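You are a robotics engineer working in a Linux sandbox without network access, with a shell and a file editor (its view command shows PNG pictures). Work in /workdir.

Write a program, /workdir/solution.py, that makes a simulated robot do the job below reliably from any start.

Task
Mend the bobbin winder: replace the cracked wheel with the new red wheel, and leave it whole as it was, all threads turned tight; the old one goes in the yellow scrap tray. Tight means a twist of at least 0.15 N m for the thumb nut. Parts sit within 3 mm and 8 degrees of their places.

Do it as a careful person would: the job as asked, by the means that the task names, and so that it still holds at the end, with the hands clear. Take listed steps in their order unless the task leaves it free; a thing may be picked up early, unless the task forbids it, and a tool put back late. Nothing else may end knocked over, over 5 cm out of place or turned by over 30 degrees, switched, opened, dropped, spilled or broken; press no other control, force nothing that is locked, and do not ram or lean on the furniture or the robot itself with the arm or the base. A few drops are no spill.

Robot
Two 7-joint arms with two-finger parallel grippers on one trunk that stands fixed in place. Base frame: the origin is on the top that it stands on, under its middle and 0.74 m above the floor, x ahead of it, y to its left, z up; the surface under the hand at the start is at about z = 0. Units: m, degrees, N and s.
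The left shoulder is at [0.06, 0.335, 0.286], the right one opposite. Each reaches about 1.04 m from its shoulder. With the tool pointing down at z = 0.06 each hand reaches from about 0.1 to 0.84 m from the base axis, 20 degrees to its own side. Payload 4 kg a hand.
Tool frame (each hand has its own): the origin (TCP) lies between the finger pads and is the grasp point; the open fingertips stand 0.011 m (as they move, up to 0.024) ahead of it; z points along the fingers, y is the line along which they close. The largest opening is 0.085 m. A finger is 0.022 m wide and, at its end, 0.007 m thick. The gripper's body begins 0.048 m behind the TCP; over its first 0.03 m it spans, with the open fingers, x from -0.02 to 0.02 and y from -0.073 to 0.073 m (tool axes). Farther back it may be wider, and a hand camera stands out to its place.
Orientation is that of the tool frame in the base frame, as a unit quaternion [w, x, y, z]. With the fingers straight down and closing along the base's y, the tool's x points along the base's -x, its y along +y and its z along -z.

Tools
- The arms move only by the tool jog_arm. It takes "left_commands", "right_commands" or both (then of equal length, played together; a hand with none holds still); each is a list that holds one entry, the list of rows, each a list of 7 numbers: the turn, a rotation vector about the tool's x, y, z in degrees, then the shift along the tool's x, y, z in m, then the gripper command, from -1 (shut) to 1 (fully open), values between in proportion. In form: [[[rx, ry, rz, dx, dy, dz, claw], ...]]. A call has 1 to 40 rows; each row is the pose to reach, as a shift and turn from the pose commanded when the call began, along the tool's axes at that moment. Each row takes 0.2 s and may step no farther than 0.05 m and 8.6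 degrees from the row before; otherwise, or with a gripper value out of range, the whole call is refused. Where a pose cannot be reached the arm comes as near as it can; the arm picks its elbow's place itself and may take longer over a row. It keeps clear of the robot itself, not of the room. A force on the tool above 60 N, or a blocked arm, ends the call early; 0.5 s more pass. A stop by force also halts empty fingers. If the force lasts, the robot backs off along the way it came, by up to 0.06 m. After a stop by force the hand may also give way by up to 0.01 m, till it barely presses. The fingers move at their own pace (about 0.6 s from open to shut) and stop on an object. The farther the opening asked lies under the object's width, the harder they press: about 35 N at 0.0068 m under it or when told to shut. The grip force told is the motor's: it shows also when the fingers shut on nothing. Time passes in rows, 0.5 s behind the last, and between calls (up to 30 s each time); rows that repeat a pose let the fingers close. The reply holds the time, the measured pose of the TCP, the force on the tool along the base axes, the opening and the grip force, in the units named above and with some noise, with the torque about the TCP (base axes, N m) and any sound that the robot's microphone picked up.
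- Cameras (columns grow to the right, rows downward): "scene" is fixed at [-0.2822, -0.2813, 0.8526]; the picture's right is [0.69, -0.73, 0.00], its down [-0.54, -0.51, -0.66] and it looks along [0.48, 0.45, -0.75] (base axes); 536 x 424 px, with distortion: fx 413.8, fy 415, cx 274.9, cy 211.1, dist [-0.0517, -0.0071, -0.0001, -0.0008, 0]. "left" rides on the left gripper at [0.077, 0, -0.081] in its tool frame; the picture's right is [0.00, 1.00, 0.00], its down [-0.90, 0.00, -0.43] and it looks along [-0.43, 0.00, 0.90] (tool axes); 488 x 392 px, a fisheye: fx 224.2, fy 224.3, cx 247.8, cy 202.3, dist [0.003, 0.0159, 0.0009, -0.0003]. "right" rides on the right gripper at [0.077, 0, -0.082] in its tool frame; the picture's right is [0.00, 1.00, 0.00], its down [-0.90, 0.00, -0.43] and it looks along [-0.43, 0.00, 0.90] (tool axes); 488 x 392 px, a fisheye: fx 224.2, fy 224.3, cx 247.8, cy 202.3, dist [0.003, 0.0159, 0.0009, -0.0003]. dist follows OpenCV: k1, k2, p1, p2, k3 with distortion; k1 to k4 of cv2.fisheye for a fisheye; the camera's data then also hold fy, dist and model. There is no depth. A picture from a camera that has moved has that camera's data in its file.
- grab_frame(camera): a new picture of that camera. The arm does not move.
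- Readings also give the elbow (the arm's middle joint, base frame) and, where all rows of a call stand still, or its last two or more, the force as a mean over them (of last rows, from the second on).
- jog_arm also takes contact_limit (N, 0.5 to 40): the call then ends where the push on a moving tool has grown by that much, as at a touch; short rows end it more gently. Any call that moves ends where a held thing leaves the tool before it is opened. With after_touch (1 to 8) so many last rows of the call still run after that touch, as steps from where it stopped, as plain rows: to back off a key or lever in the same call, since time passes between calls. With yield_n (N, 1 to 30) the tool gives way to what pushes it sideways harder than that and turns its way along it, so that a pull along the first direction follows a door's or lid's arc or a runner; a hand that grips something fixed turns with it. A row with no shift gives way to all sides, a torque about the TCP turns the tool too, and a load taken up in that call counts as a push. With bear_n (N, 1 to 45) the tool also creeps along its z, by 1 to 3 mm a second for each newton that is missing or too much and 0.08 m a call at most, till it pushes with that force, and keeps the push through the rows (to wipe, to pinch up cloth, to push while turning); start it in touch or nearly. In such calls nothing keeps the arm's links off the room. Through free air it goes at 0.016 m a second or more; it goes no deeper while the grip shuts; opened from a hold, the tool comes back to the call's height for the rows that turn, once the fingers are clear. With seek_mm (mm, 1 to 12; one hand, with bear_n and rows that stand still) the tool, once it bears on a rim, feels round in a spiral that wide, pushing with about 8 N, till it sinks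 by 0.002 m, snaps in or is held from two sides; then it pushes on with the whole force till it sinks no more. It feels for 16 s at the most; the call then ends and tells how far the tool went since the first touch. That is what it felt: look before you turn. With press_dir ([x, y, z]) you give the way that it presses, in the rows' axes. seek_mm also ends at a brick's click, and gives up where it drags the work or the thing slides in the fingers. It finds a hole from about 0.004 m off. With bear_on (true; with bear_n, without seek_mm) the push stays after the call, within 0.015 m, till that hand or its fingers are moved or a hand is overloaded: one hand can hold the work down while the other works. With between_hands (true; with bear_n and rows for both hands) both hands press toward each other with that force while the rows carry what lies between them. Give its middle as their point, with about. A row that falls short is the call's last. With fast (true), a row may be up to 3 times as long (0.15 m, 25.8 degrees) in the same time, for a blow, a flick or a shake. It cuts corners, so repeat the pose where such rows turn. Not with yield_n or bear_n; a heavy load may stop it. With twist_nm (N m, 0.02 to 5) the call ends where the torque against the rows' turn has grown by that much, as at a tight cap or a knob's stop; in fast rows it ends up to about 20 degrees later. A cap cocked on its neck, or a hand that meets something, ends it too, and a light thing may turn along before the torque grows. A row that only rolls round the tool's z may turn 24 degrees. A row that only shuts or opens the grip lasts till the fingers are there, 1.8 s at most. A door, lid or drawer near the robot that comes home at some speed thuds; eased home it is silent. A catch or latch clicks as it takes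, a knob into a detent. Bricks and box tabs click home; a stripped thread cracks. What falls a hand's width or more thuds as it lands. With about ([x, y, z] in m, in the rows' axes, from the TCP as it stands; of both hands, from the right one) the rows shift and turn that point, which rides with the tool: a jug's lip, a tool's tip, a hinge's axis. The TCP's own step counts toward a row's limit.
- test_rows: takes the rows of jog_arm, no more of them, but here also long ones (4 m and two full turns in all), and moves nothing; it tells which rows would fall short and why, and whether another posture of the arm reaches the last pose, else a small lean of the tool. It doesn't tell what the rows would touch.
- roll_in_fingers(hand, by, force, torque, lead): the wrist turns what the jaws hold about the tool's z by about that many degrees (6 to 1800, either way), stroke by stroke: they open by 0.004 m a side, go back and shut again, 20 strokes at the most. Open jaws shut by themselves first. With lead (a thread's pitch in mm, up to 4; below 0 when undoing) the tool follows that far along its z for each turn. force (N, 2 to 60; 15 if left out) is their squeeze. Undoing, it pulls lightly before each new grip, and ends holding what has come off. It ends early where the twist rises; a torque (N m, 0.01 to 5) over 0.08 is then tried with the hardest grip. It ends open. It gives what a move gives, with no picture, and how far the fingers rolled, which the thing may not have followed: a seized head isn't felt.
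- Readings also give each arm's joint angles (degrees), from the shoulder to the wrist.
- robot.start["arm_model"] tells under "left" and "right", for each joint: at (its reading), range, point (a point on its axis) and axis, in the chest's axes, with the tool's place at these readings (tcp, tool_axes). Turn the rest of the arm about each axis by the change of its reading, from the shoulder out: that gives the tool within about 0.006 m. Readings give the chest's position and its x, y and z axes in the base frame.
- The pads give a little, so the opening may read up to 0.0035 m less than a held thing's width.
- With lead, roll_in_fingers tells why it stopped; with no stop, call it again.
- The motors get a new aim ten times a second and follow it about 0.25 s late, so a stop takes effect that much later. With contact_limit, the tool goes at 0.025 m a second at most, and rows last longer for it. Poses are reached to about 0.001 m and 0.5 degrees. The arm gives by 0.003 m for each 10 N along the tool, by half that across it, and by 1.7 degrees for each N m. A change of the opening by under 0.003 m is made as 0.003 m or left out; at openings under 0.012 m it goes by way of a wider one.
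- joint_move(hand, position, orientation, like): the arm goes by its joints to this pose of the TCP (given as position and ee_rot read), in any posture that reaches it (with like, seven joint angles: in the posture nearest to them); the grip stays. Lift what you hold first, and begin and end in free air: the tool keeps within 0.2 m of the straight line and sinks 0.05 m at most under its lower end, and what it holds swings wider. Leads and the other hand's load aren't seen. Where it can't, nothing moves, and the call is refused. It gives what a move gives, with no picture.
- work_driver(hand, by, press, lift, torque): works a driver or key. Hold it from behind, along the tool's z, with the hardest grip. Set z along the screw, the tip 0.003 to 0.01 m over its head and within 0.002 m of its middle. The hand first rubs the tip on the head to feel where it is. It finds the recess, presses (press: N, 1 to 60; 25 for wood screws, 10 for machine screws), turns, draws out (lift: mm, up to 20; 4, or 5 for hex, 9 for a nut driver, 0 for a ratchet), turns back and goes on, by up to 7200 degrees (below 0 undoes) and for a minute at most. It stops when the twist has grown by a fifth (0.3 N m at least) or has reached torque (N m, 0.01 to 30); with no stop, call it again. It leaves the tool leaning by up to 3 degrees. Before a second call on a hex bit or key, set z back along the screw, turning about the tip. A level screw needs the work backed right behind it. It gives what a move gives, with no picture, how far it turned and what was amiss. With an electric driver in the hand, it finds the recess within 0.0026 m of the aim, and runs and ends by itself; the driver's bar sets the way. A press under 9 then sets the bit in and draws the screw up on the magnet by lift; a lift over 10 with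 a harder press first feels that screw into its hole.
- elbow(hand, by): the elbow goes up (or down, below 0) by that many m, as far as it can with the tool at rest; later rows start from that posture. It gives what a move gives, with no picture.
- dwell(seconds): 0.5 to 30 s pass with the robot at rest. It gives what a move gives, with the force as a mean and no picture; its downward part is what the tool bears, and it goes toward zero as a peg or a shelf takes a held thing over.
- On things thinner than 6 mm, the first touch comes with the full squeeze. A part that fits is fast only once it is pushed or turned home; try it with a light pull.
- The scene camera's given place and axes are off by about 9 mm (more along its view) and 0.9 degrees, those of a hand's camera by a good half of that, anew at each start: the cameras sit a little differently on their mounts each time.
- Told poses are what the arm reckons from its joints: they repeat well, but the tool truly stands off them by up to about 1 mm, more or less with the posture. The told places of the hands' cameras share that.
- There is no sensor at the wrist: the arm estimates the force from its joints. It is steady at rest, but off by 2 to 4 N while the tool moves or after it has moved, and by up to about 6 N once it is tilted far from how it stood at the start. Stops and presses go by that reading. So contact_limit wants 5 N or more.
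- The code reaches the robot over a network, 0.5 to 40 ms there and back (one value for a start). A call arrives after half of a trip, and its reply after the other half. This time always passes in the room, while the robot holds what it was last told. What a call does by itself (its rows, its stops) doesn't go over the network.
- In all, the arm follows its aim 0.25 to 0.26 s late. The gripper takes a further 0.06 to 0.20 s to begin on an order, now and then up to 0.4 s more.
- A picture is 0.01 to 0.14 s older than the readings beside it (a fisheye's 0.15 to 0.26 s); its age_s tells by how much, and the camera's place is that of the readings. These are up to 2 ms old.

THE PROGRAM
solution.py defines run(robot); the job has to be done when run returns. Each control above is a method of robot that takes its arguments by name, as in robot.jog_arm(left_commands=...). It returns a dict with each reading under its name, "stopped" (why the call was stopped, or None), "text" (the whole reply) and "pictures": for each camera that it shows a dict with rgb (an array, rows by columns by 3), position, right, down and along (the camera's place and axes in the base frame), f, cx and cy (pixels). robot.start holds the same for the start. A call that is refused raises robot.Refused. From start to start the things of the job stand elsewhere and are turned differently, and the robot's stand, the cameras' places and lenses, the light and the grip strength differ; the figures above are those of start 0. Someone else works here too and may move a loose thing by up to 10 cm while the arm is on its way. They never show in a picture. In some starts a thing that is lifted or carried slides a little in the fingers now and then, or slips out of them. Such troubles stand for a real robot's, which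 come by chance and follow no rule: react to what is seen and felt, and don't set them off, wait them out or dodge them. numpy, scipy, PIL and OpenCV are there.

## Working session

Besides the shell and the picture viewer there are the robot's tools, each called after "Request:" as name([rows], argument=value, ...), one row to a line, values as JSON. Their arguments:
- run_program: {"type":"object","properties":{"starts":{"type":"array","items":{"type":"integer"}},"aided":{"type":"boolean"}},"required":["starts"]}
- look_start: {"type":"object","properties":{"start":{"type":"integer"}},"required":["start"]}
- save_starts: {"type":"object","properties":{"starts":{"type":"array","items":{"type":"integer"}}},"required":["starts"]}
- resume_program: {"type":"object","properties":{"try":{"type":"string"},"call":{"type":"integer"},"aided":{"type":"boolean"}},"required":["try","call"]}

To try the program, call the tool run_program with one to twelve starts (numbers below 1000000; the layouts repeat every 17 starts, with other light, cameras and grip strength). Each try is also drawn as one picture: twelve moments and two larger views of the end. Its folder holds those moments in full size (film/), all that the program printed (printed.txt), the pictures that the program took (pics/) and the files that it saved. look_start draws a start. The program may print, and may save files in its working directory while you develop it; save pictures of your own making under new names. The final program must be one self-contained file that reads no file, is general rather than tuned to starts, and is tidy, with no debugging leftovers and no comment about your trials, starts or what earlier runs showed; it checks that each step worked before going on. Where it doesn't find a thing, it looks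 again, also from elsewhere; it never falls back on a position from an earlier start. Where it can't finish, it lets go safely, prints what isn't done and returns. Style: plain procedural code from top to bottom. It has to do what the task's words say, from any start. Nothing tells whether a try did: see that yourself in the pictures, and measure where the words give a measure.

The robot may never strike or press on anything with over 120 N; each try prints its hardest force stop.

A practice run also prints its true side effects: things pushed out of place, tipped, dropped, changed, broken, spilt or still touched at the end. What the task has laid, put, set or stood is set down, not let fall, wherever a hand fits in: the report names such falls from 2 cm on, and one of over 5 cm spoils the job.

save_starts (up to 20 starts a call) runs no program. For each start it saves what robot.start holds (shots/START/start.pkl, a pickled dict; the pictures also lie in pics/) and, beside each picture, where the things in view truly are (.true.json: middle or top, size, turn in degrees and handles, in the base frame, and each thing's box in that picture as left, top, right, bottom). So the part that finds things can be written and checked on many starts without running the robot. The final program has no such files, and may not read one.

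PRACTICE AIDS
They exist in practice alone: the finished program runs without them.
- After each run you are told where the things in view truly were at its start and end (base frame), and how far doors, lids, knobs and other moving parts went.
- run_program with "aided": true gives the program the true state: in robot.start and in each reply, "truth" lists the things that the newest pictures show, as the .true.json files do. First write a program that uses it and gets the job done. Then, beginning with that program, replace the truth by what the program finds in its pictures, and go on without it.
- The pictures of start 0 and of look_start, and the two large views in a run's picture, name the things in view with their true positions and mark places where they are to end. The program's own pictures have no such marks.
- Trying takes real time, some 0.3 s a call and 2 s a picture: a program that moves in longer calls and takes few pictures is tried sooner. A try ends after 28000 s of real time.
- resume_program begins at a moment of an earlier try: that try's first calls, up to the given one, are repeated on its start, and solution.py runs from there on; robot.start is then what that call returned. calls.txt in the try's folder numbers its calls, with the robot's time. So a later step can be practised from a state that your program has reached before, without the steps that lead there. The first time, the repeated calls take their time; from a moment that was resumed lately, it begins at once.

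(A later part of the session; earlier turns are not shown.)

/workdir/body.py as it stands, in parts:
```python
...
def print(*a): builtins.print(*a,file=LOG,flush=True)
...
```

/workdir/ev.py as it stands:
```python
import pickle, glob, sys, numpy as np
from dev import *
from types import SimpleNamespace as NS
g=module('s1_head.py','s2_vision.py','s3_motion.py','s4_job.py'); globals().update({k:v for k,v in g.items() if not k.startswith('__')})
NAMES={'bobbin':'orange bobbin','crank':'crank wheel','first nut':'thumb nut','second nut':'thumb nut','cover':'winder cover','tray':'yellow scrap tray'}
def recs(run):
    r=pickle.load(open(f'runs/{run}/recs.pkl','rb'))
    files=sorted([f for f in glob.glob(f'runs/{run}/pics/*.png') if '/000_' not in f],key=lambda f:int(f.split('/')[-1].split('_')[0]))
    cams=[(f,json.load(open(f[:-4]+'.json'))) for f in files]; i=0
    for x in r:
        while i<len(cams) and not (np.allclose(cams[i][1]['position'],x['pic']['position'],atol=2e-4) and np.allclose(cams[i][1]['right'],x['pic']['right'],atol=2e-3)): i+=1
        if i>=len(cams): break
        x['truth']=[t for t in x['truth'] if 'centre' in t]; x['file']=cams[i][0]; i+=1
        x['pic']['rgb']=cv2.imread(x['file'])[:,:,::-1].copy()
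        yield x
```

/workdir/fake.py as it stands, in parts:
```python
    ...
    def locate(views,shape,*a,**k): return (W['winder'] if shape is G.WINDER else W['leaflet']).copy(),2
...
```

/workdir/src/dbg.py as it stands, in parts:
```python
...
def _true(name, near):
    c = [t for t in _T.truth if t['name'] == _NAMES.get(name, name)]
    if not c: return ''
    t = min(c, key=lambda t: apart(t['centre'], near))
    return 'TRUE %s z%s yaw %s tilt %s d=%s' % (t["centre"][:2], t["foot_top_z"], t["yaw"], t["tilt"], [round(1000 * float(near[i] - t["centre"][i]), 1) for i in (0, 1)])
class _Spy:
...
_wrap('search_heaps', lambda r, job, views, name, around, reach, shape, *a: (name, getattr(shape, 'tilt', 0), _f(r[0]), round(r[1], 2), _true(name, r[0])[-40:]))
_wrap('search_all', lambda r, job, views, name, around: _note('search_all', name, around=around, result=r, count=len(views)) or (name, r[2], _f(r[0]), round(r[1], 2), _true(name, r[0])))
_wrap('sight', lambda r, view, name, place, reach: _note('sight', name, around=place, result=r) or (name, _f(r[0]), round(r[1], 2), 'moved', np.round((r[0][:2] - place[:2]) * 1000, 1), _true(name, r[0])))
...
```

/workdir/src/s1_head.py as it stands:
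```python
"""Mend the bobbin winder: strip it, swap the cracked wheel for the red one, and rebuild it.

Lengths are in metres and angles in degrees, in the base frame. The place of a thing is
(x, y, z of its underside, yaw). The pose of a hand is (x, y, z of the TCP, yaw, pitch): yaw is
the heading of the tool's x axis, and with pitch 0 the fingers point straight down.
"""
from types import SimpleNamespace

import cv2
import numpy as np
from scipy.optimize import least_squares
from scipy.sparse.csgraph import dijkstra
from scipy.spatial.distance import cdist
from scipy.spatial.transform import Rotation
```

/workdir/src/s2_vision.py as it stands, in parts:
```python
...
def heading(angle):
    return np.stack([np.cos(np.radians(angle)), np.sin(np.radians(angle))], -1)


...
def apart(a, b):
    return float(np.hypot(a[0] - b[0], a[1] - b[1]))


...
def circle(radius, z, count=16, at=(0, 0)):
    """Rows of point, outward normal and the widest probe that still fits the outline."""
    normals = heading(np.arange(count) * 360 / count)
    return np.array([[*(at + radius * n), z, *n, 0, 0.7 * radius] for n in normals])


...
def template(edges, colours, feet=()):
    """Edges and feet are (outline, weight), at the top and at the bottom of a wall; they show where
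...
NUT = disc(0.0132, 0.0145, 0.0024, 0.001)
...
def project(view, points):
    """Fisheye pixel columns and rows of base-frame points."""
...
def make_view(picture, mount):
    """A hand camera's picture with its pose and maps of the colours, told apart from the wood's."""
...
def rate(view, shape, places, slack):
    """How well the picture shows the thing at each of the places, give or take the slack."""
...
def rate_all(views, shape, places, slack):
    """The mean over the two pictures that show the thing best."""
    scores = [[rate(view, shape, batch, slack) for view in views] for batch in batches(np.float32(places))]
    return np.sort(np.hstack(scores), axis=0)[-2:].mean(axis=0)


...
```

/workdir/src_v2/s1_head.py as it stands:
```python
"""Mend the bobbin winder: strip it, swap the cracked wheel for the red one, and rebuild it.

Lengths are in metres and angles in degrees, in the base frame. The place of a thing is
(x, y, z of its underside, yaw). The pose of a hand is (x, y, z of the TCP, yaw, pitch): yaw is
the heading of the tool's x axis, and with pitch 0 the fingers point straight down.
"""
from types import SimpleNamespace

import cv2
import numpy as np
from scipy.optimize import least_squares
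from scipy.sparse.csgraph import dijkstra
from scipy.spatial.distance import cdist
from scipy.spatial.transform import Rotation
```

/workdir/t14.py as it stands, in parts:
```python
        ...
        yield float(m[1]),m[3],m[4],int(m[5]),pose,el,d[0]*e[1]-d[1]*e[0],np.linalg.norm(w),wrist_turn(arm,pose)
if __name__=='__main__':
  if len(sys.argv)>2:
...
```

```bash
cd /workdir && cat > t17.py <<'EOF'
from ev import *
def hunts(pattern):
    for run in sorted(glob.glob('runs/'+pattern)):
        run=run[5:]
        try: R=list(recs(run))
        except Exception as e: continue
        for i,x in enumerate(R):
            for u in x.get('uses',[]):
                if u['kind']!='search_all': continue
                xs=R[i-u['count']+1:i+1]; name=u['name']
                T=[t for y in xs for t in y['truth'] if t['name']==NAMES.get(name,name) and not t.get('old')]
                if 'nut' in name:
                    other=u['places'].get('second nut' if name=='first nut' else 'first nut'); T=[t for t in T if other is None or apart(t['centre'],other)>0.008]
                yield run,xs,u,(T[-1] if T else None)
if __name__=='__main__':
  for run,xs,u,t in hunts(sys.argv[1]):
    r=u['result']; w=u['places']['winder']
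    if t:
        d=np.subtract(t['centre'][:2],w[:2]); uv=np.round([d@heading(w[3]),d@heading(w[3]+90)],3).tolist()
    print(run[4:],xs[-1]['call'],u['name'],'got tilt',r[2],'z %.3f m %.2f'%(r[0][2],r[1]),'| true',t and (t['tilt'],t['foot_top_z'],uv,'from last %.0f'%(1000*apart(t['centre'],u['around'])),'err %.0f'%(1000*apart(t['centre'],r[0]))))
EOF
python3 t17.py '014*'
```

```text
start34 109 crank got tilt 0 z 0.000 m 0.33 | true (0, [0.0, 0.032], [-0.186, 0.071], 'from last 28', 'err 2')
start34 140 red wheel got tilt 0 z 0.000 m 0.63 | true (0, [0.0, 0.012], [-0.068, -0.138], 'from last 14', 'err 2')
start35 109 red wheel got tilt 0 z 0.043 m 0.66 | true (0, [0.043, 0.055], [-0.004, 0.016], 'from last 50', 'err 1')
start35 130 red wheel got tilt 0 z 0.000 m 0.65 | true (0, [0.0, 0.012], [0.043, -0.106], 'from last 0', 'err 1')
start35 160 bobbin got tilt 0 z 0.000 m 0.42 | true (0, [0.0, 0.012], [0.05, 0.069], 'from last 23', 'err 2')
start35 191 first nut got tilt 0 z 0.000 m 0.46 | true (0, [0.0, 0.015], [-0.15, -0.158], 'from last 9', 'err 1')
start35 228 first nut got tilt 0 z 0.000 m 0.39 | true (180, [0.0, 0.015], [-0.168, 0.034], 'from last 35', 'err 2')
start35 258 red wheel got tilt 0 z 0.000 m 0.66 | true (0, [0.0, 0.012], [0.046, -0.055], 'from last 37', 'err 1')
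start35 289 bobbin got tilt 0 z 0.000 m 0.15 | true (90, [-0.003, 0.022], [-0.146, -0.151], 'from last 19', 'err 150')
start35 305 bobbin got tilt 0 z 0.000 m 0.25 | true (90, [-0.003, 0.022], [-0.146, -0.151], 'from last 150', 'err 212')
start35 321 bobbin got tilt 0 z 0.000 m 0.12 | true None
start35 337 bobbin got tilt 0 z 0.009 m 0.21 | true None
start35 353 bobbin got tilt 0 z 0.005 m 0.24 | true (90, [-0.003, 0.022], [-0.146, -0.151], 'from last 211', 'err 214')
start35 369 bobbin got tilt 0 z 0.000 m 0.37 | true (90, [-0.003, 0.022], [-0.146, -0.151], 'from last 214', 'err 218')
start35 385 bobbin got tilt 0 z 0.000 m 0.30 | true None
start35 401 bobbin got tilt 0 z 0.000 m 0.34 | true None
start35 417 bobbin got tilt 0 z 0.000 m 0.30 | true (90, [-0.003, 0.022], [-0.146, -0.151], 'from last 221', 'err 220')
start35 433 bobbin got tilt 0 z 0.000 m 0.33 | true None
start35 459 crank got tilt 45 z 0.031 m 0.18 | true (0, [-0.74, -0.708], [0.174, -0.284], 'from last 370', 'err 357')
start35 475 crank got tilt 95 z 0.000 m 0.05 | true (0, [-0.74, -0.708], [0.174, -0.284], 'from last 357', 'err 400')
start35 495 crank got tilt 95 z 0.005 m 0.02 | true (0, [-0.74, -0.708], [0.174, -0.284], 'from last 401', 'err 404')
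start35 511 crank got tilt 95 z 0.006 m -0.03 | true (0, [-0.74, -0.708], [0.174, -0.284], 'from last 404', 'err 401')
start35 520 crank got tilt 95 z 0.000 m 0.02 | true (0, [-0.74, -0.708], [0.174, -0.284], 'from last 404', 'err 398')
start35 540 crank got tilt 95 z 0.000 m 0.02 | true (0, [-0.74, -0.708], [0.174, -0.284], 'from last 401', 'err 397')
start35 560 crank got tilt 95 z 0.048 m -0.02 | true (0, [-0.74, -0.708], [0.174, -0.284], 'from last 400', 'err 357')
start35 569 crank got tilt 45 z 0.034 m -0.04 | true (0, [-0.74, -0.708], [0.174, -0.284], 'from last 400', 'err 334')
start35 590 crank got tilt 144 z 0.001 m 0.05 | true (0, [-0.74, -0.708], [0.174, -0.284], 'from last 700', 'err 574')
start35 607 crank got tilt 95 z 0.000 m 0.07 | true (0, [-0.74, -0.708], [0.174, -0.284], 'from last 574', 'err 655')
start35 620 crank got tilt 95 z 0.005 m 0.10 | true (0, [-0.74, -0.708], [0.174, -0.284], 'from last 655', 'err 619')
start35 660 red wheel got tilt 0 z 0.003 m 0.43 | true (41, [-0.002, 0.033], [0.029, -0.043], 'from last 45', 'err 1')
start35 681 red wheel got tilt 0 z 0.000 m 0.66 | true (0, [0.0, 0.012], [0.02, 0.092], 'from last 8', 'err 1')
start35 706 first nut got tilt 0 z 0.000 m 0.41 | true (180, [0.0, 0.015], [-0.126, 0.066], 'from last 22', 'err 2')
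start35 727 first nut got tilt 0 z 0.000 m 0.40 | true None
start35 743 first nut got tilt 0 z 0.000 m 0.42 | true None
start35 759 first nut got tilt 0 z 0.000 m 0.42 | true None
start35 775 first nut got tilt 0 z 0.000 m 0.42 | true None
start35 791 first nut got tilt 0 z 0.000 m 0.44 | true None
start35 808 first nut got tilt 0 z 0.000 m 0.46 | true (0, [0.0, 0.015], [-0.068, 0.07], 'from last 74', 'err 0')
start35 841 red wheel got tilt 90 z 0.000 m 0.25 | true (90, [-0.006, 0.04], [-0.142, -0.056], 'from last 83', 'err 1')
start35 875 red wheel got tilt 0 z 0.000 m 0.64 | true (0, [0.0, 0.012], [-0.251, -0.052], 'from last 10', 'err 1')
start35 939 first nut got tilt 0 z 0.000 m 0.41 | true (180, [0.0, 0.015], [-0.222, -0.013], 'from last 45', 'err 1')
start36 111 red wheel got tilt 0 z 0.000 m 0.58 | true (0, [0.0, 0.012], [-0.153, -0.167], 'from last 18', 'err 1')
start36 154 bobbin got tilt 0 z 0.000 m 0.42 | true (0, [0.0, 0.012], [-0.1, -0.08], 'from last 8', 'err 1')
start36 201 first nut got tilt 0 z 0.000 m 0.33 | true (90, [-0.003, 0.029], [-0.158, -0.132], 'from last 11', 'err 118')
start36 217 first nut got tilt 0 z 0.000 m 0.38 | true (90, [-0.003, 0.029], [-0.158, -0.132], 'from last 118', 'err 119')
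start36 233 first nut got tilt 0 z 0.001 m 0.35 | true (90, [-0.003, 0.029], [-0.158, -0.132], 'from last 119', 'err 118')
start36 249 first nut got tilt 0 z 0.000 m 0.35 | true (90, [-0.003, 0.029], [-0.158, -0.132], 'from last 118', 'err 118')
start36 267 first nut got tilt 0 z 0.003 m 0.36 | true (90, [-0.003, 0.029], [-0.158, -0.132], 'from last 118', 'err 118')
start36 283 first nut got tilt 0 z 0.000 m 0.44 | true (90, [-0.003, 0.029], [-0.158, -0.132], 'from last 118', 'err 118')
start36 299 first nut got tilt 0 z 0.000 m 0.35 | true (90, [-0.003, 0.029], [-0.158, -0.132], 'from last 118', 'err 118')
start36 315 first nut got tilt 0 z 0.000 m 0.36 | true (90, [-0.003, 0.029], [-0.158, -0.132], 'from last 118', 'err 117')
start36 333 first nut got tilt 0 z 0.000 m 0.46 | true (90, [-0.003, 0.029], [-0.158, -0.132], 'from last 117', 'err 117')
start36 349 first nut got tilt 0 z 0.000 m 0.47 | true (90, [-0.003, 0.029], [-0.158, -0.132], 'from last 117', 'err 116')
start36 374 red wheel got tilt 0 z 0.002 m 0.55 | true (0, [0.0, 0.012], [-0.132, -0.038], 'from last 47', 'err 1')
start36 395 red wheel got tilt 0 z 0.000 m 0.55 | true (0, [0.0, 0.012], [-0.191, -0.106], 'from last 1', 'err 2')
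start36 426 red wheel got tilt 0 z 0.043 m 0.60 | true (0, [0.043, 0.055], [0.001, -0.01], 'from last 43', 'err 0')
start36 447 red wheel got tilt 0 z 0.000 m 0.56 | true (0, [0.0, 0.012], [-0.191, -0.104], 'from last 1', 'err 1')
start36 478 red wheel got tilt 0 z 0.000 m 0.57 | true (0, [0.0, 0.012], [-0.145, -0.087], 'from last 89', 'err 1')
start36 499 red wheel got tilt 0 z 0.000 m 0.57 | true (0, [0.0, 0.012], [-0.19, -0.106], 'from last 1', 'err 1')
start36 530 red wheel got tilt 0 z 0.000 m 0.59 | true (180, [0.0, 0.012], [-0.056, -0.063], 'from last 64', 'err 1')
start36 555 bobbin got tilt 0 z 0.000 m 0.42 | true (0, [0.0, 0.012], [-0.159, -0.061], 'from last 11', 'err 1')
start36 573 bobbin got tilt 0 z 0.000 m 0.35 | true (0, [0.0, 0.012], [-0.152, -0.024], 'from last 76', 'err 1')
start36 603 crank got tilt 95 z 0.006 m -0.10 | true (0, [0.0, 0.032], [-0.266, 0.075], 'from last 194', 'err 174')
start36 612 crank got tilt 45 z 0.019 m -0.09 | true (0, [0.0, 0.032], [-0.266, 0.075], 'from last 194', 'err 295')
start36 635 crank got tilt 45 z 0.014 m -0.10 | true (0, [0.0, 0.032], [-0.266, 0.075], 'from last 194', 'err 305')
start36 644 crank got tilt 45 z 0.013 m -0.08 | true (0, [0.0, 0.032], [-0.266, 0.075], 'from last 194', 'err 306')
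start36 673 crank got tilt 45 z 0.068 m -0.03 | true (0, [0.0, 0.032], [-0.266, 0.075], 'from last 194', 'err 338')
start36 682 crank got tilt 45 z 0.014 m -0.10 | true (0, [0.0, 0.032], [-0.266, 0.075], 'from last 194', 'err 305')
start36 700 crank got tilt 0 z 0.000 m 0.14 | true (0, [0.0, 0.032], [-0.266, 0.075], 'from last 2', 'err 1')
start36 746 red wheel got tilt 0 z 0.000 m 0.28 | true (126, [-0.006, 0.04], [-0.17, -0.121], 'from last 19', 'err 1')
start36 762 red wheel got tilt 90 z 0.000 m 0.18 | true (90, [-0.006, 0.041], [-0.176, -0.12], 'from last 7', 'err 1')
start36 783 red wheel got tilt 0 z 0.000 m 0.56 | true (0, [0.0, 0.012], [-0.164, -0.14], 'from last 6', 'err 1')
start38 32 red wheel got tilt 0 z 0.000 m 0.57 | true (0, [0.0, 0.012], [0.013, 0.088], 'from last 3', 'err 1')
start39 109 red wheel got tilt 0 z 0.000 m 0.62 | true (0, [0.0, 0.012], [-0.147, -0.133], 'from last 13', 'err 1')
start39 169 crank got tilt 0 z 0.000 m 0.33 | true (0, [0.0, 0.032], [-0.086, -0.089], 'from last 33', 'err 1')
start40 109 red wheel got tilt 0 z 0.045 m 0.42 | true (41, [0.038, 0.079], [0.044, 0.009], 'from last 9', 'err 2')
start40 130 red wheel got tilt 0 z 0.000 m 0.58 | true (0, [0.0, 0.012], [0.035, 0.081], 'from last 8', 'err 1')
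start40 146 red wheel got tilt 0 z 0.000 m 0.59 | true (0, [0.0, 0.012], [0.107, 0.07], 'from last 71', 'err 0')
start40 181 red wheel got tilt 0 z 0.000 m 0.60 | true (0, [0.0, 0.012], [-0.264, -0.075], 'from last 15', 'err 1')
start40 213 bobbin got tilt 0 z 0.000 m 0.42 | true (180, [0.0, 0.012], [-0.127, -0.157], 'from last 41', 'err 1')
start40 258 bobbin got tilt 0 z 0.008 m 0.17 | true (90, [-0.004, 0.024], [-0.19, -0.178], 'from last 32', 'err 128')
start40 278 bobbin got tilt 0 z 0.018 m 0.24 | true (90, [-0.004, 0.024], [-0.19, -0.178], 'from last 128', 'err 129')
start40 298 bobbin got tilt 0 z 0.014 m 0.20 | true (90, [-0.004, 0.024], [-0.19, -0.178], 'from last 129', 'err 129')
start40 316 bobbin got tilt 0 z 0.007 m 0.17 | true (90, [-0.004, 0.024], [-0.19, -0.178], 'from last 129', 'err 130')
start40 338 bobbin got tilt 0 z 0.014 m 0.19 | true (90, [-0.004, 0.024], [-0.19, -0.178], 'from last 130', 'err 129')
start40 356 bobbin got tilt 0 z 0.000 m 0.20 | true (90, [-0.004, 0.024], [-0.19, -0.178], 'from last 129', 'err 133')
start40 372 bobbin got tilt 0 z 0.007 m 0.19 | true (90, [-0.004, 0.024], [-0.19, -0.178], 'from last 133', 'err 132')
start40 392 bobbin got tilt 0 z 0.018 m 0.21 | true (90, [-0.004, 0.024], [-0.19, -0.178], 'from last 132', 'err 130')
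start40 410 bobbin got tilt 0 z 0.000 m 0.24 | true (90, [-0.004, 0.024], [-0.19, -0.178], 'from last 130', 'err 134')
start40 426 bobbin got tilt 0 z 0.000 m 0.23 | true (90, [-0.004, 0.024], [-0.19, -0.178], 'from last 134', 'err 133')
start40 455 first nut got tilt 0 z 0.000 m 0.46 | true (0, [0.0, 0.015], [-0.168, -0.189], 'from last 3', 'err 2')
start40 470 first nut got tilt 0 z 0.000 m 0.45 | true (0, [0.0, 0.015], [-0.168, -0.189], 'from last 2', 'err 1')
start40 501 crank got tilt 144 z 0.000 m 0.31 | true (144, [-0.022, 0.039], [-0.013, 0.079], 'from last 61', 'err 8')
start40 517 crank got tilt 144 z 0.001 m 0.30 | true (144, [-0.022, 0.039], [-0.012, 0.08], 'from last 7', 'err 6')
start40 533 crank got tilt 144 z 0.000 m 0.30 | true (144, [-0.022, 0.039], [-0.011, 0.08], 'from last 6', 'err 6')
start40 554 crank got tilt 0 z 0.000 m 0.35 | true (0, [0.0, 0.032], [-0.184, -0.195], 'from last 16', 'err 1')
start40 569 crank got tilt 0 z 0.000 m 0.37 | true (0, [0.0, 0.032], [-0.184, -0.195], 'from last 1', 'err 0')
start40 586 crank got tilt 0 z 0.000 m 0.39 | true (0, [0.0, 0.032], [-0.184, -0.195], 'from last 0', 'err 1')
start42 98 first nut got tilt 0 z 0.000 m 0.41 | true (0, [0.0, 0.015], [-0.107, 0.085], 'from last 1', 'err 1')
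start42 128 red wheel got tilt 0 z 0.000 m 0.61 | true (180, [0.0, 0.012], [0.151, 0.039], 'from last 67', 'err 2')
start42 171 first nut got tilt 0 z 0.000 m 0.39 | true (0, [0.0, 0.015], [-0.121, -0.107], 'from last 6', 'err 1')
start42 213 bobbin got tilt 0 z 0.000 m 0.38 | true (0, [0.0, 0.012], [0.023, 0.054], 'from last 58', 'err 0')
start42 243 bobbin got tilt 0 z 0.000 m 0.43 | true (180, [0.0, 0.012], [0.056, 0.065], 'from last 25', 'err 1')
start42 274 red wheel got tilt 0 z 0.000 m 0.60 | true None
start42 305 crank got tilt 0 z 0.000 m 0.41 | true None
start42 338 red wheel got tilt 0 z 0.004 m 0.60 | true None
start42 359 red wheel got tilt 0 z 0.000 m 0.60 | true None
start42 389 bobbin got tilt 0 z 0.000 m 0.42 | true (180, [0.0, 0.012], [0.057, 0.065], 'from last 32', 'err 1')
start42 419 crank got tilt 0 z 0.000 m 0.41 | true (0, [0.0, 0.032], [-0.039, 0.082], 'from last 84', 'err 1')
start42 453 first nut got tilt 0 z 0.000 m 0.41 | true (0, [0.0, 0.015], [-0.118, 0.061], 'from last 35', 'err 1')
start44 109 first nut got tilt 0 z 0.000 m 0.32 | true (180, [0.0, 0.015], [-0.125, 0.045], 'from last 57', 'err 1')
start44 140 red wheel got tilt 0 z 0.000 m 0.65 | true None
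start44 171 first nut got tilt 0 z 0.000 m 0.37 | true (180, [0.0, 0.015], [-0.219, 0.107], 'from last 9', 'err 2')
start44 202 first nut got tilt 0 z 0.000 m 0.30 | true (180, [0.0, 0.015], [-0.223, 0.134], 'from last 13', 'err 2')
start44 233 crank got tilt 0 z 0.000 m 0.35 | true (0, [0.0, 0.032], [-0.156, 0.187], 'from last 30', 'err 2')
start44 264 bobbin got tilt 0 z 0.000 m 0.46 | true (180, [0.0, 0.012], [-0.153, 0.136], 'from last 55', 'err 1')
start44 295 red wheel got tilt 0 z 0.000 m 0.66 | true (180, [0.0, 0.012], [-0.026, -0.125], 'from last 143', 'err 1')
start44 326 red wheel got tilt 0 z 0.000 m 0.63 | true (0, [0.0, 0.012], [0.056, 0.128], 'from last 128', 'err 1')
start44 356 bobbin got tilt 0 z 0.000 m 0.48 | true (180, [0.0, 0.012], [-0.027, -0.065], 'from last 59', 'err 2')
start45 109 bobbin got tilt 0 z 0.000 m 0.43 | true (0, [0.0, 0.012], [-0.103, -0.094], 'from last 13', 'err 2')
start45 258 crank got tilt 0 z 0.000 m 0.37 | true (0, [0.0, 0.032], [-0.101, -0.096], 'from last 28', 'err 1')
start45 294 crank got tilt 0 z 0.000 m 0.34 | true (0, [0.0, 0.032], [-0.04, -0.084], 'from last 1', 'err 1')
start45 318 crank got tilt 0 z 0.000 m 0.36 | true (0, [0.0, 0.032], [-0.04, -0.084], 'from last 1', 'err 2')
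start45 364 crank got tilt 0 z 0.000 m 0.33 | true (0, [0.0, 0.032], [-0.042, -0.086], 'from last 0', 'err 2')
start45 408 crank got tilt 0 z 0.000 m 0.30 | true (0, [0.0, 0.032], [-0.082, -0.084], 'from last 1', 'err 2')
start45 430 crank got tilt 0 z 0.000 m 0.34 | true (0, [0.0, 0.032], [-0.083, -0.084], 'from last 1', 'err 1')
start45 476 crank got tilt 0 z 0.000 m 0.34 | true (0, [0.0, 0.032], [-0.02, -0.087], 'from last 2', 'err 2')
start45 504 crank got tilt 0 z 0.000 m 0.36 | true (0, [0.0, 0.032], [-0.021, -0.086], 'from last 1', 'err 1')
start45 526 crank got tilt 0 z 0.000 m 0.35 | true (0, [0.0, 0.032], [-0.02, -0.087], 'from last 1', 'err 2')
start45 555 first nut got tilt 0 z 0.000 m 0.39 | true (180, [0.0, 0.015], [-0.176, -0.006], 'from last 86', 'err 1')
start49 108 bobbin got tilt 0 z 0.043 m 0.25 | true (0, [0.043, 0.055], [0.043, -0.019], 'from last 19', 'err 1')
start49 129 bobbin got tilt 0 z 0.000 m 0.45 | true (0, [0.0, 0.012], [0.043, -0.105], 'from last 1', 'err 1')
start49 159 bobbin got tilt 0 z 0.000 m 0.37 | true (0, [0.0, 0.012], [0.042, -0.067], 'from last 37', 'err 1')
start49 190 red wheel got tilt 0 z 0.000 m 0.58 | true (180, [0.0, 0.012], [0.013, 0.074], 'from last 80', 'err 1')
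start49 220 first nut got tilt 0 z 0.000 m 0.33 | true (180, [0.0, 0.015], [-0.181, -0.072], 'from last 116', 'err 1')
start49 250 red wheel got tilt 0 z 0.000 m 0.61 | true (180, [0.0, 0.012], [0.033, 0.108], 'from last 107', 'err 2')
start49 281 red wheel got tilt 0 z 0.000 m 0.61 | true (180, [0.0, 0.012], [0.143, 0.165], 'from last 8', 'err 1')
start49 311 red wheel got tilt 0 z 0.000 m 0.57 | true (0, [0.0, 0.012], [0.08, 0.087], 'from last 94', 'err 1')
start49 330 red wheel got tilt 0 z 0.000 m 0.59 | true (0, [0.0, 0.012], [0.095, 0.135], 'from last 37', 'err 2')
start49 360 first nut got tilt 0 z 0.000 m 0.37 | true (180, [0.0, 0.015], [-0.129, -0.038], 'from last 44', 'err 102')
start49 376 first nut got tilt 0 z 0.000 m 0.35 | true (180, [0.0, 0.015], [-0.129, -0.038], 'from last 102', 'err 104')
start49 392 first nut got tilt 0 z 0.000 m 0.36 | true (180, [0.0, 0.015], [-0.129, -0.038], 'from last 104', 'err 104')
start49 408 first nut got tilt 0 z 0.000 m 0.36 | true (180, [0.0, 0.015], [-0.129, -0.038], 'from last 104', 'err 103')
start49 424 first nut got tilt 0 z 0.001 m 0.37 | true (180, [0.0, 0.015], [-0.129, -0.038], 'from last 103', 'err 104')
start49 440 first nut got tilt 0 z 0.000 m 0.30 | true (180, [0.0, 0.015], [-0.129, -0.038], 'from last 104', 'err 102')
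start49 456 first nut got tilt 0 z 0.000 m 0.33 | true (180, [0.0, 0.015], [-0.129, -0.038], 'from last 102', 'err 102')
start49 472 first nut got tilt 0 z 0.000 m 0.35 | true (180, [0.0, 0.015], [-0.129, -0.038], 'from last 102', 'err 103')
start49 488 first nut got tilt 0 z 0.000 m 0.38 | true (180, [0.0, 0.015], [-0.129, -0.038], 'from last 103', 'err 103')
start49 504 first nut got tilt 0 z 0.000 m 0.31 | true (180, [0.0, 0.015], [-0.129, -0.038], 'from last 103', 'err 104')
start49 547 bobbin got tilt 0 z 0.000 m 0.30 | true (0, [0.0, 0.012], [0.274, 0.141], 'from last 138', 'err 2')
start49 592 red wheel got tilt 0 z 0.000 m 0.59 | true (180, [0.0, 0.012], [-0.073, -0.08], 'from last 66', 'err 1')
start50 111 bobbin got tilt 0 z 0.000 m 0.38 | true (0, [0.0, 0.012], [-0.186, -0.18], 'from last 65', 'err 2')
```

```bash
cd /workdir && cat > t18.py <<'EOF'
from t17 import *
want={tuple(a.split(':')) for a in sys.argv[2:]}
ims=[]
for run,xs,u,t in hunts('014*'):
    if (run[9:],str(xs[-1]['call'])) not in want: continue
    row=[]
    for x in xs[:3]:
        v=make_view(x['pic'],u['mount']); im=x['pic']['rgb'][:,:,::-1].copy()
        for p,c in ((u['result'][0][:3]+[0,0,0.01],(0,0,255)),(np.array(t['centre']) if t else None,(0,255,0))):
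            if p is None: continue
            a,b=project(v,np.array(p,float)[None]); cv2.circle(im,(int(a[0]),int(b[0])),22,c,1)
        for n,p in u['places'].items():
            a,b=project(v,np.array(p[:3],float)[None]); cv2.putText(im,n[:3],(int(a[0]),int(b[0])),0,0.4,(255,0,0))
        row.append(im)
    ims.append(np.hstack(row))
cv2.imwrite(sys.argv[1],np.vstack(ims))
EOF
python3 t18.py v/a.png 35:289 36:201 40:258 49:360
```

```text
(no output)
```

View /workdir/v/a.png

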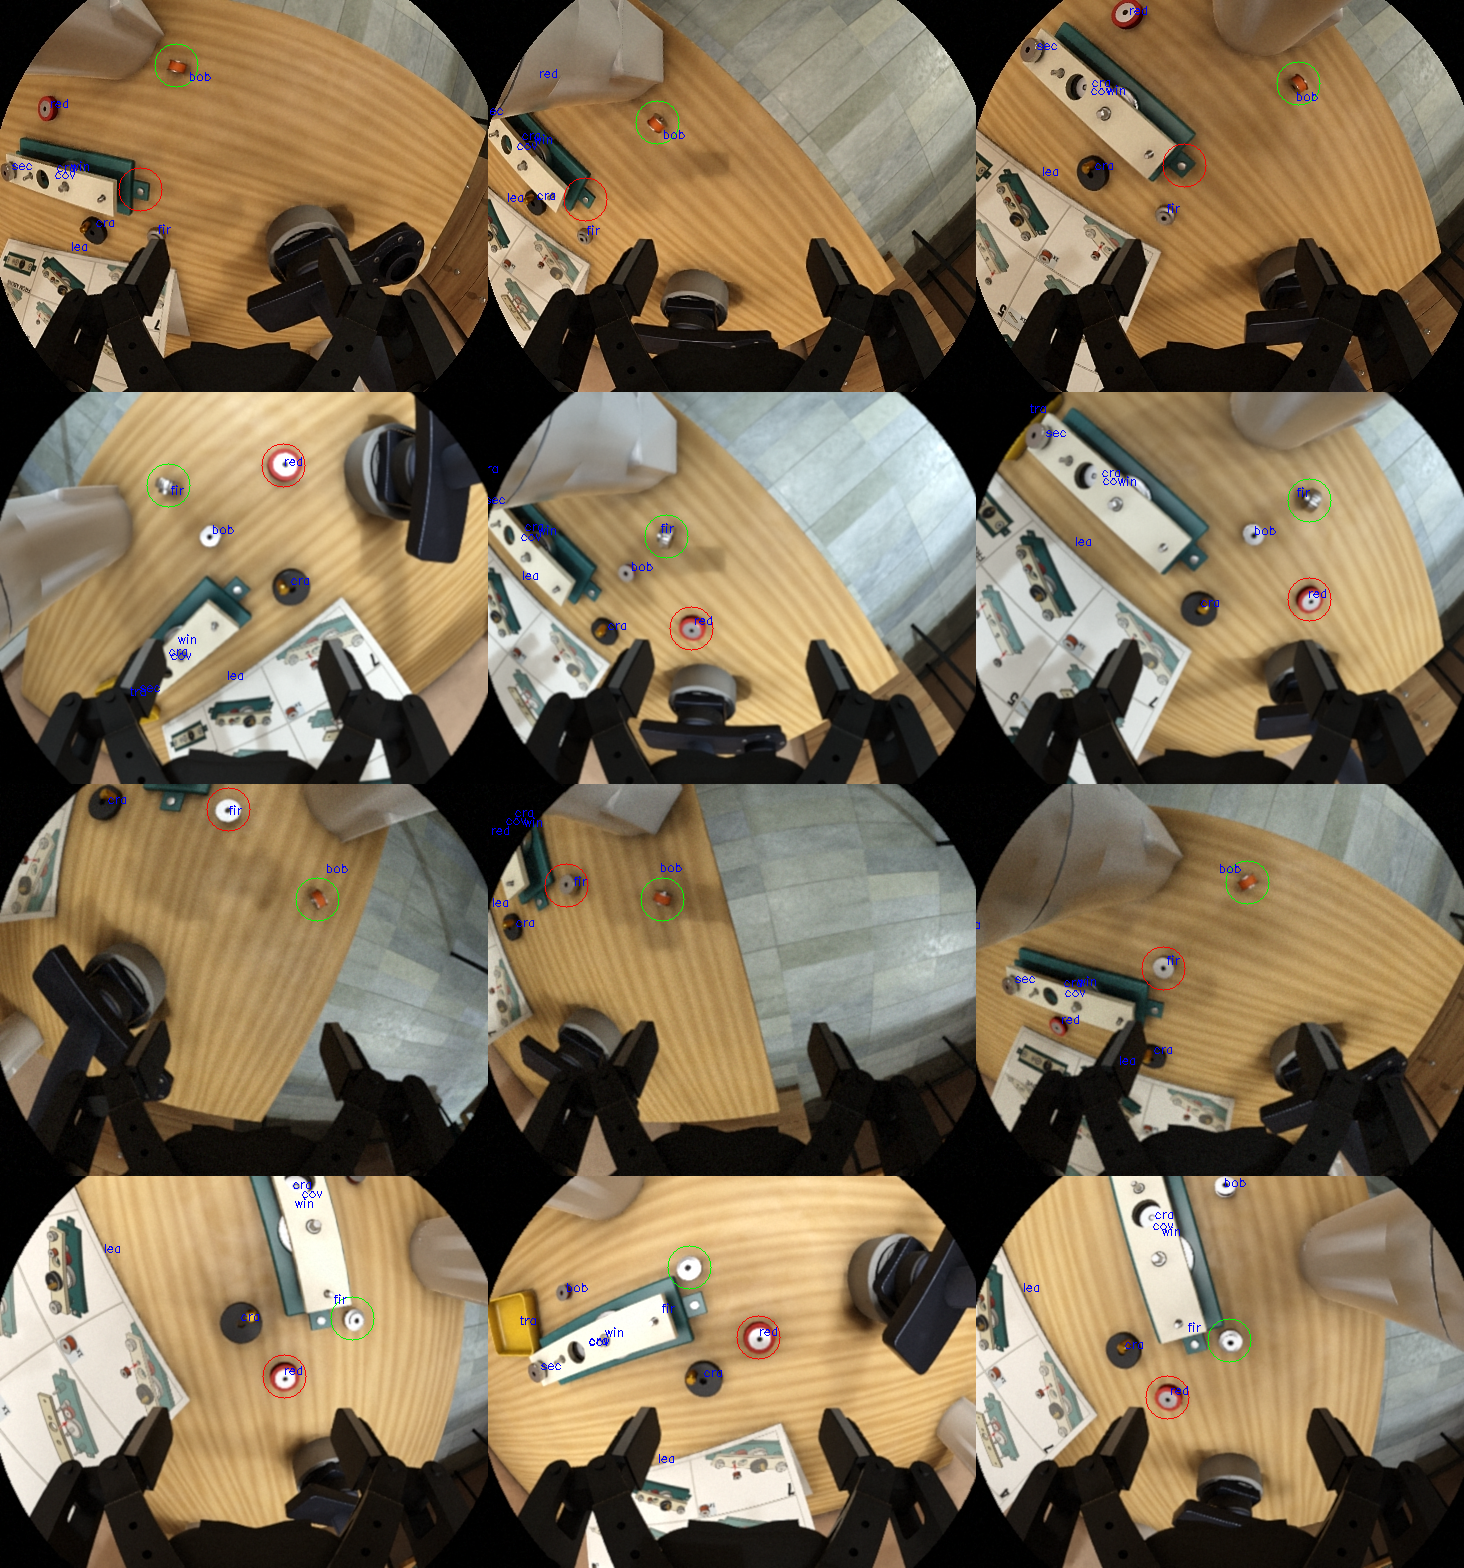

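```bash
cd /workdir && for r in runs/00[4-9]* runs/01[0-3]*; do [ -f $r/log.txt ] || continue; grep -a -B3 -A40 'slipped out' $r/log.txt | sed -E 's/np\.float64\(([^)]*)\)/\1/g' | awk -v r=$r '/slipped out/ && /!!/ {print r, last; print "    ", $0; want=1; next} /#[0-9]+ / {last=substr($0,1,100)} want && /TRUE/ {print "       ", substr($0, index($0,"TRUE")); want=0}'; done | cut -c1-170
```

```text
runs/010_start1   66.2   #46 l jog 9  [0.1396, -0.0861, 0.0903, 239.8, 0.2] w 0.0179 3.3 F [1.6, -0.9, -0.1] el [0.1
       66.2 !! Setback the crank slipped out of the fingers in follow
        TRUE [0.15, -0.108] z[0.0, 0.032] yaw -32.0 tilt 0 d=[-0.2, -0.3]') 
runs/011_start1  335.0   #148 l jog 10 {'contact_limit': 16} [0.229, -0.2517, 0.0807, -45.3, 0.1] w 0.0221 2.9 F [-0
      335.0 !! Setback the cover slipped out of the fingers in follow
        TRUE [0.23, -0.252] z[0.034, 0.043] yaw -45.0 tilt 0 d=[-0.8, 0.4]') cpu 2.9
runs/011_start1  351.4   #159 l jog 9  [0.3732, -0.2776, 0.0907, -45.3, -0.1] w 0.0 29.9 F [-1.2, 1.6, 0.5] el [0.18
      351.4 !! Setback the cover slipped out of the fingers in follow
        TRUE [0.35, -0.267] z[0.0, 0.024] yaw -37.0 tilt 14 d=[-0.7, 1.6]') cpu 2.3
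runs/011_start11  324.9   #137 l jog 40  [-0.0299, -0.167, 0.1197, 255.2, -0.2] w 0.0 27.7 F [1.0, -0.9, -0.8] el [0.
      324.9 !! Setback the second nut slipped out of the fingers in follow
        TRUE [0.002, -0.153] z[0.0, 0.015] yaw -60.0 tilt 0 d=[-1.3, -0.2]') 
runs/011_start4  764.9   #339 l jog 7  [0.2601, -0.1463, 0.0692, -74.7, 0.4] w 0.0 21.5 F [-1.1, 0.2, -0.4] el [0.15
      764.9 !! Setback the bobbin slipped out of the fingers in follow
        TRUE [0.261, -0.144] z[0.0, 0.012] yaw -75.0 tilt 0 d=[0.3, -0.5]') 
runs/011_start5   41.8   #31 l jog 7  [0.1852, -0.3569, 0.0901, -45.0, 0.0] w 0.0 27.3 F [0.7, 1.6, 0.2] el [0.1, -0
       41.8 !! Setback the bobbin slipped out of the fingers in follow
        TRUE [0.183, -0.356] z[0.0, 0.012] yaw -45.0 tilt 0 d=[1.6, -0.2]') 
runs/012_start11  343.0   #147 l jog 19 {'contact_limit': 6} [0.0189, -0.1927, 0.0336, 239.3, -0.1] w 0.0061 2.3 F [0
      343.0 !! Setback the cover slipped out of the fingers in follow
        TRUE [0.019, -0.192] z[0.0, 0.009] yaw -121.0 tilt 0 d=[-2.3, 0.7]') cpu 1.6
runs/013_start18  371.7   #168 r jog 13  [0.462, -0.4152, 0.07, 7.7, 0.1] w 0.0017 2.7 F [-0.7, 0.8, -0.2] el [0.28, 
      371.7 !! Setback the cracked wheel slipped out of the fingers in follow
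        TRUE [0.459, -0.396] z[0.0, 0.012] yaw -27.0 tilt 0 d=[-0.0, -0.4]') 
runs/013_start26  849.0   #354 l jog 14  [0.1997, -0.1721, 0.1195, 230.1, -0.2] w 0.0019 2.7 F [-0.6, 0.1, 2.0] el [0
      849.0 !! Setback the crank slipped out of the fingers in follow
        TRUE [0.25, -0.159] z[-0.022, 0.039] yaw 130.0 tilt 144 d=[5.1, 0.8]') 
runs/013_start32  807.8   #360 l jog 19 {'contact_limit': 6} [0.3361, -0.2226, 0.0405, -14.7, -8.2] w 0.0 25.7 F [-0.
      807.8 !! Setback the bobbin slipped out of the fingers in follow
        TRUE [0.333, -0.226] z[0.0, 0.012] yaw -48.0 tilt 0 d=[0.2, -1.3]') 
```

```bash
cd /workdir && cat > t19.py <<'EOF'
from t17 import *
ims=[];seen=set()
for run,xs,u,t in list(hunts('014*'))+list(hunts('01[13]*')):
    if not t or t['foot_top_z'][0]<-0.1: continue
    if not ('nut' in u['name'] or t['tilt'] not in(0,180)): continue
    key=(run,u['name'],t['tilt'],tuple(np.round(t['centre'][:2],2)))
    if key in seen: continue
    seen.add(key); row=[]
    for x in xs[:3]:
        v=make_view(x['pic'],u['mount']); a,b=project(v,np.array(t['centre'],float)[None])
        c=cv2.getRectSubPix(x['pic']['rgb'][:,:,::-1].copy(),(48,48),(float(a[0]),float(b[0]))); row.append(cv2.resize(c,None,fx=3,fy=3,interpolation=cv2.INTER_CUBIC))
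    im=np.hstack(row); cv2.putText(im,'%s:%d %s %d'%(run[9:],xs[-1]['call'],u['name'][-5:],t['tilt']),(2,12),0,0.45,(255,0,0)); ims.append(im)
while len(ims)%3: ims.append(0*ims[0])
cv2.imwrite('v/a.png',np.vstack([np.hstack(ims[i:i+3]) for i in range(0,len(ims),3)]))
EOF
python3 t19.py
```

```text
(no output)
```

View /workdir/v/a.png

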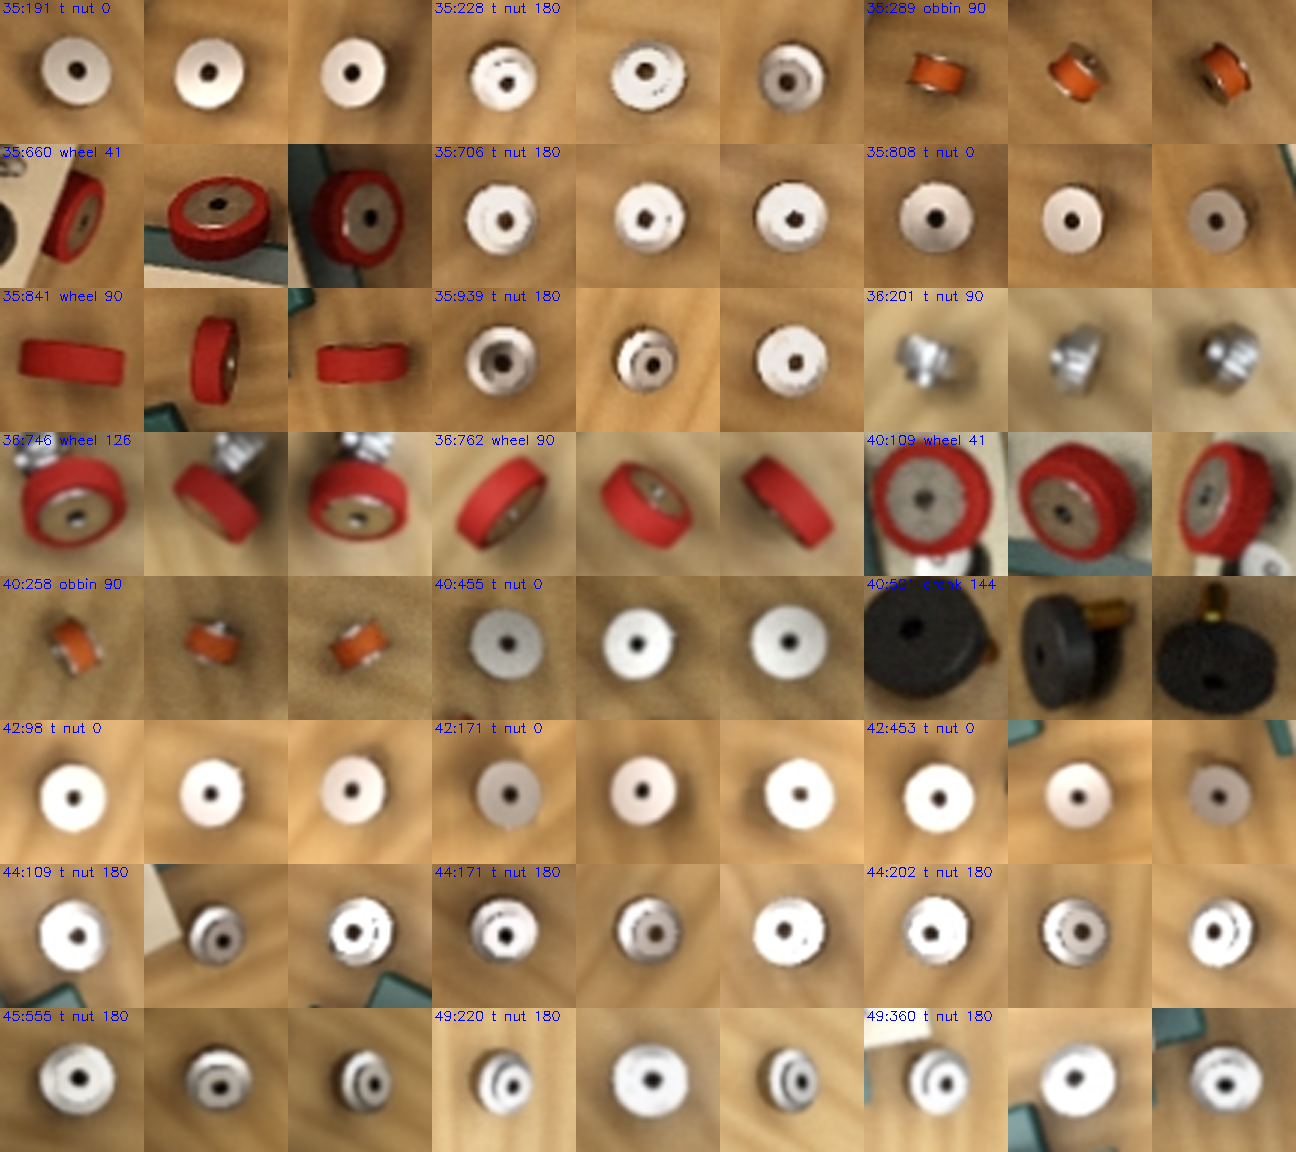

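```bash
cd /workdir && cat > t20.py <<'EOF'
from t17 import *
FLIP=template([(circle(0.0125,0.0105,24),2),(circle(0.0024,0.0145,12),1),(circle(0.008,0.0145,16),1)],[],feet=[(circle(0.0132,0,24),1)])
COLLAR=template([(circle(0.008,0.0145,16),1)],[],feet=[(circle(0.008,0.0105,16),1)])
COLLAR2=template([(circle(0.008,0.0145,16),1)],[])
seen=set()
for run,xs,u,t in list(hunts('014*')):
    if not t or 'nut' not in u['name'] or t['tilt'] not in(0,180): continue
    key=(run,u['name'],t['tilt'],tuple(np.round(t['centre'][:2],2)))
    if key in seen: continue
    seen.add(key); V=[make_view(x['pic'],u['mount']) for x in xs]
    a,sa=locate(V,NUT,(*t['centre'][:2],0,0),(0.005,0.005,0,0),0.002); b,sb=locate(V,FLIP,(*t['centre'][:2],0,0),(0.005,0.005,0,0),0.002)
    print(run[9:],xs[-1]['call'],t['tilt'],'up %.2f flip %.2f'%(sa,sb),'collar',[ '%.2f'%rate_all(V,C,p[None],0)[0] for C in (COLLAR,COLLAR2) for p in (a,b)], 'each',['%.2f'%rate(v,COLLAR2,np.float32(a[None]),0)[0] for v in V])
# single close looks at upright nuts
out=[]
for run in sorted(glob.glob('runs/013*'))+sorted(glob.glob('runs/014*')):
    for x in recs(run[5:]):
        for u in x.get('uses',[]):
            if u['kind']=='search_table' and 'nut' in u['name'] and u['count']==1 and u['result'][1]>0.1:
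                T=[t for t in x['truth'] if t['name']=='thumb nut' and apart(t['centre'],u['result'][0])<0.005]
                V=[make_view(x['pic'],u['mount'])]
                if T: out.append((T[0]['tilt'],round(float(rate_all(V,COLLAR2,u['result'][0][None],0)[0]),2)))
print(sorted(out))
EOF
python3 t20.py
```

```text
35 191 0 up 0.74 flip 0.59 collar ['0.10', '0.11', '0.11', '0.11'] each ['0.09', '0.10', '0.11']
35 228 180 up 0.67 flip 0.64 collar ['0.35', '0.44', '0.37', '0.44'] each ['0.26', '0.31', '0.43']
35 706 180 up 0.69 flip 0.62 collar ['0.29', '0.28', '0.34', '0.33'] each ['0.29', '0.32', '0.35']
35 808 0 up 0.74 flip 0.56 collar ['0.12', '0.10', '0.10', '0.09'] each ['0.10', '0.09', '0.08']
35 939 180 up 0.69 flip 0.65 collar ['0.57', '0.58', '0.55', '0.56'] each ['0.62', '0.47', '0.25']
40 455 0 up 0.74 flip 0.57 collar ['0.09', '0.09', '0.09', '0.10'] each ['0.11', '0.05', '0.07']
42 98 0 up 0.69 flip 0.54 collar ['0.11', '0.10', '0.10', '0.10'] each ['0.04', '0.06', '0.14']
42 171 0 up 0.67 flip 0.53 collar ['0.09', '0.09', '0.08', '0.09'] each ['0.07', '0.09', '0.02']
42 453 0 up 0.69 flip 0.53 collar ['0.12', '0.11', '0.11', '0.11'] each ['0.02', '0.08', '0.14']
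44 109 180 up 0.64 flip 0.61 collar ['0.42', '0.42', '0.41', '0.45'] each ['0.26', '0.40', '0.42']
44 171 180 up 0.66 flip 0.61 collar ['0.42', '0.46', '0.46', '0.49'] each ['0.51', '0.41', '0.12']
44 202 180 up 0.58 flip 0.59 collar ['0.35', '0.36', '0.38', '0.42'] each ['0.27', '0.35', '0.41']
45 555 180 up 0.67 flip 0.66 collar ['0.50', '0.53', '0.50', '0.52'] each ['0.34', '0.51', '0.50']
49 220 180 up 0.62 flip 0.60 collar ['0.49', '0.46', '0.49', '0.48'] each ['0.50', '0.14', '0.48']
49 360 180 up 0.62 flip 0.60 collar ['0.38', '0.40', '0.41', '0.45'] each ['0.40', '0.20', '0.42']
[(0, 0.04), (0, 0.04), (0, 0.05), (0, 0.05), (0, 0.05), (0, 0.05), (0, 0.06), (0, 0.06), (0, 0.06), (0, 0.06), (0, 0.06), (0, 0.07), (0, 0.07), (0, 0.07), (0, 0.07), (0, 0.07), (0, 0.07), (0, 0.07), (0, 0.07), (0, 0.08), (0, 0.08), (0, 0.08), (0, 0.08), (0, 0.09), (0, 0.09), (0, 0.09), (0, 0.09), (0, 0.09), (0, 0.09), (0, 0.09), (0, 0.1), (0, 0.1), (0, 0.1), (0, 0.1), (0, 0.11), (0, 0.11), (0, 0.12), (0, 0.12), (0, 0.13), (180, 0.47), (180, 0.53), (180, 0.57)]
```

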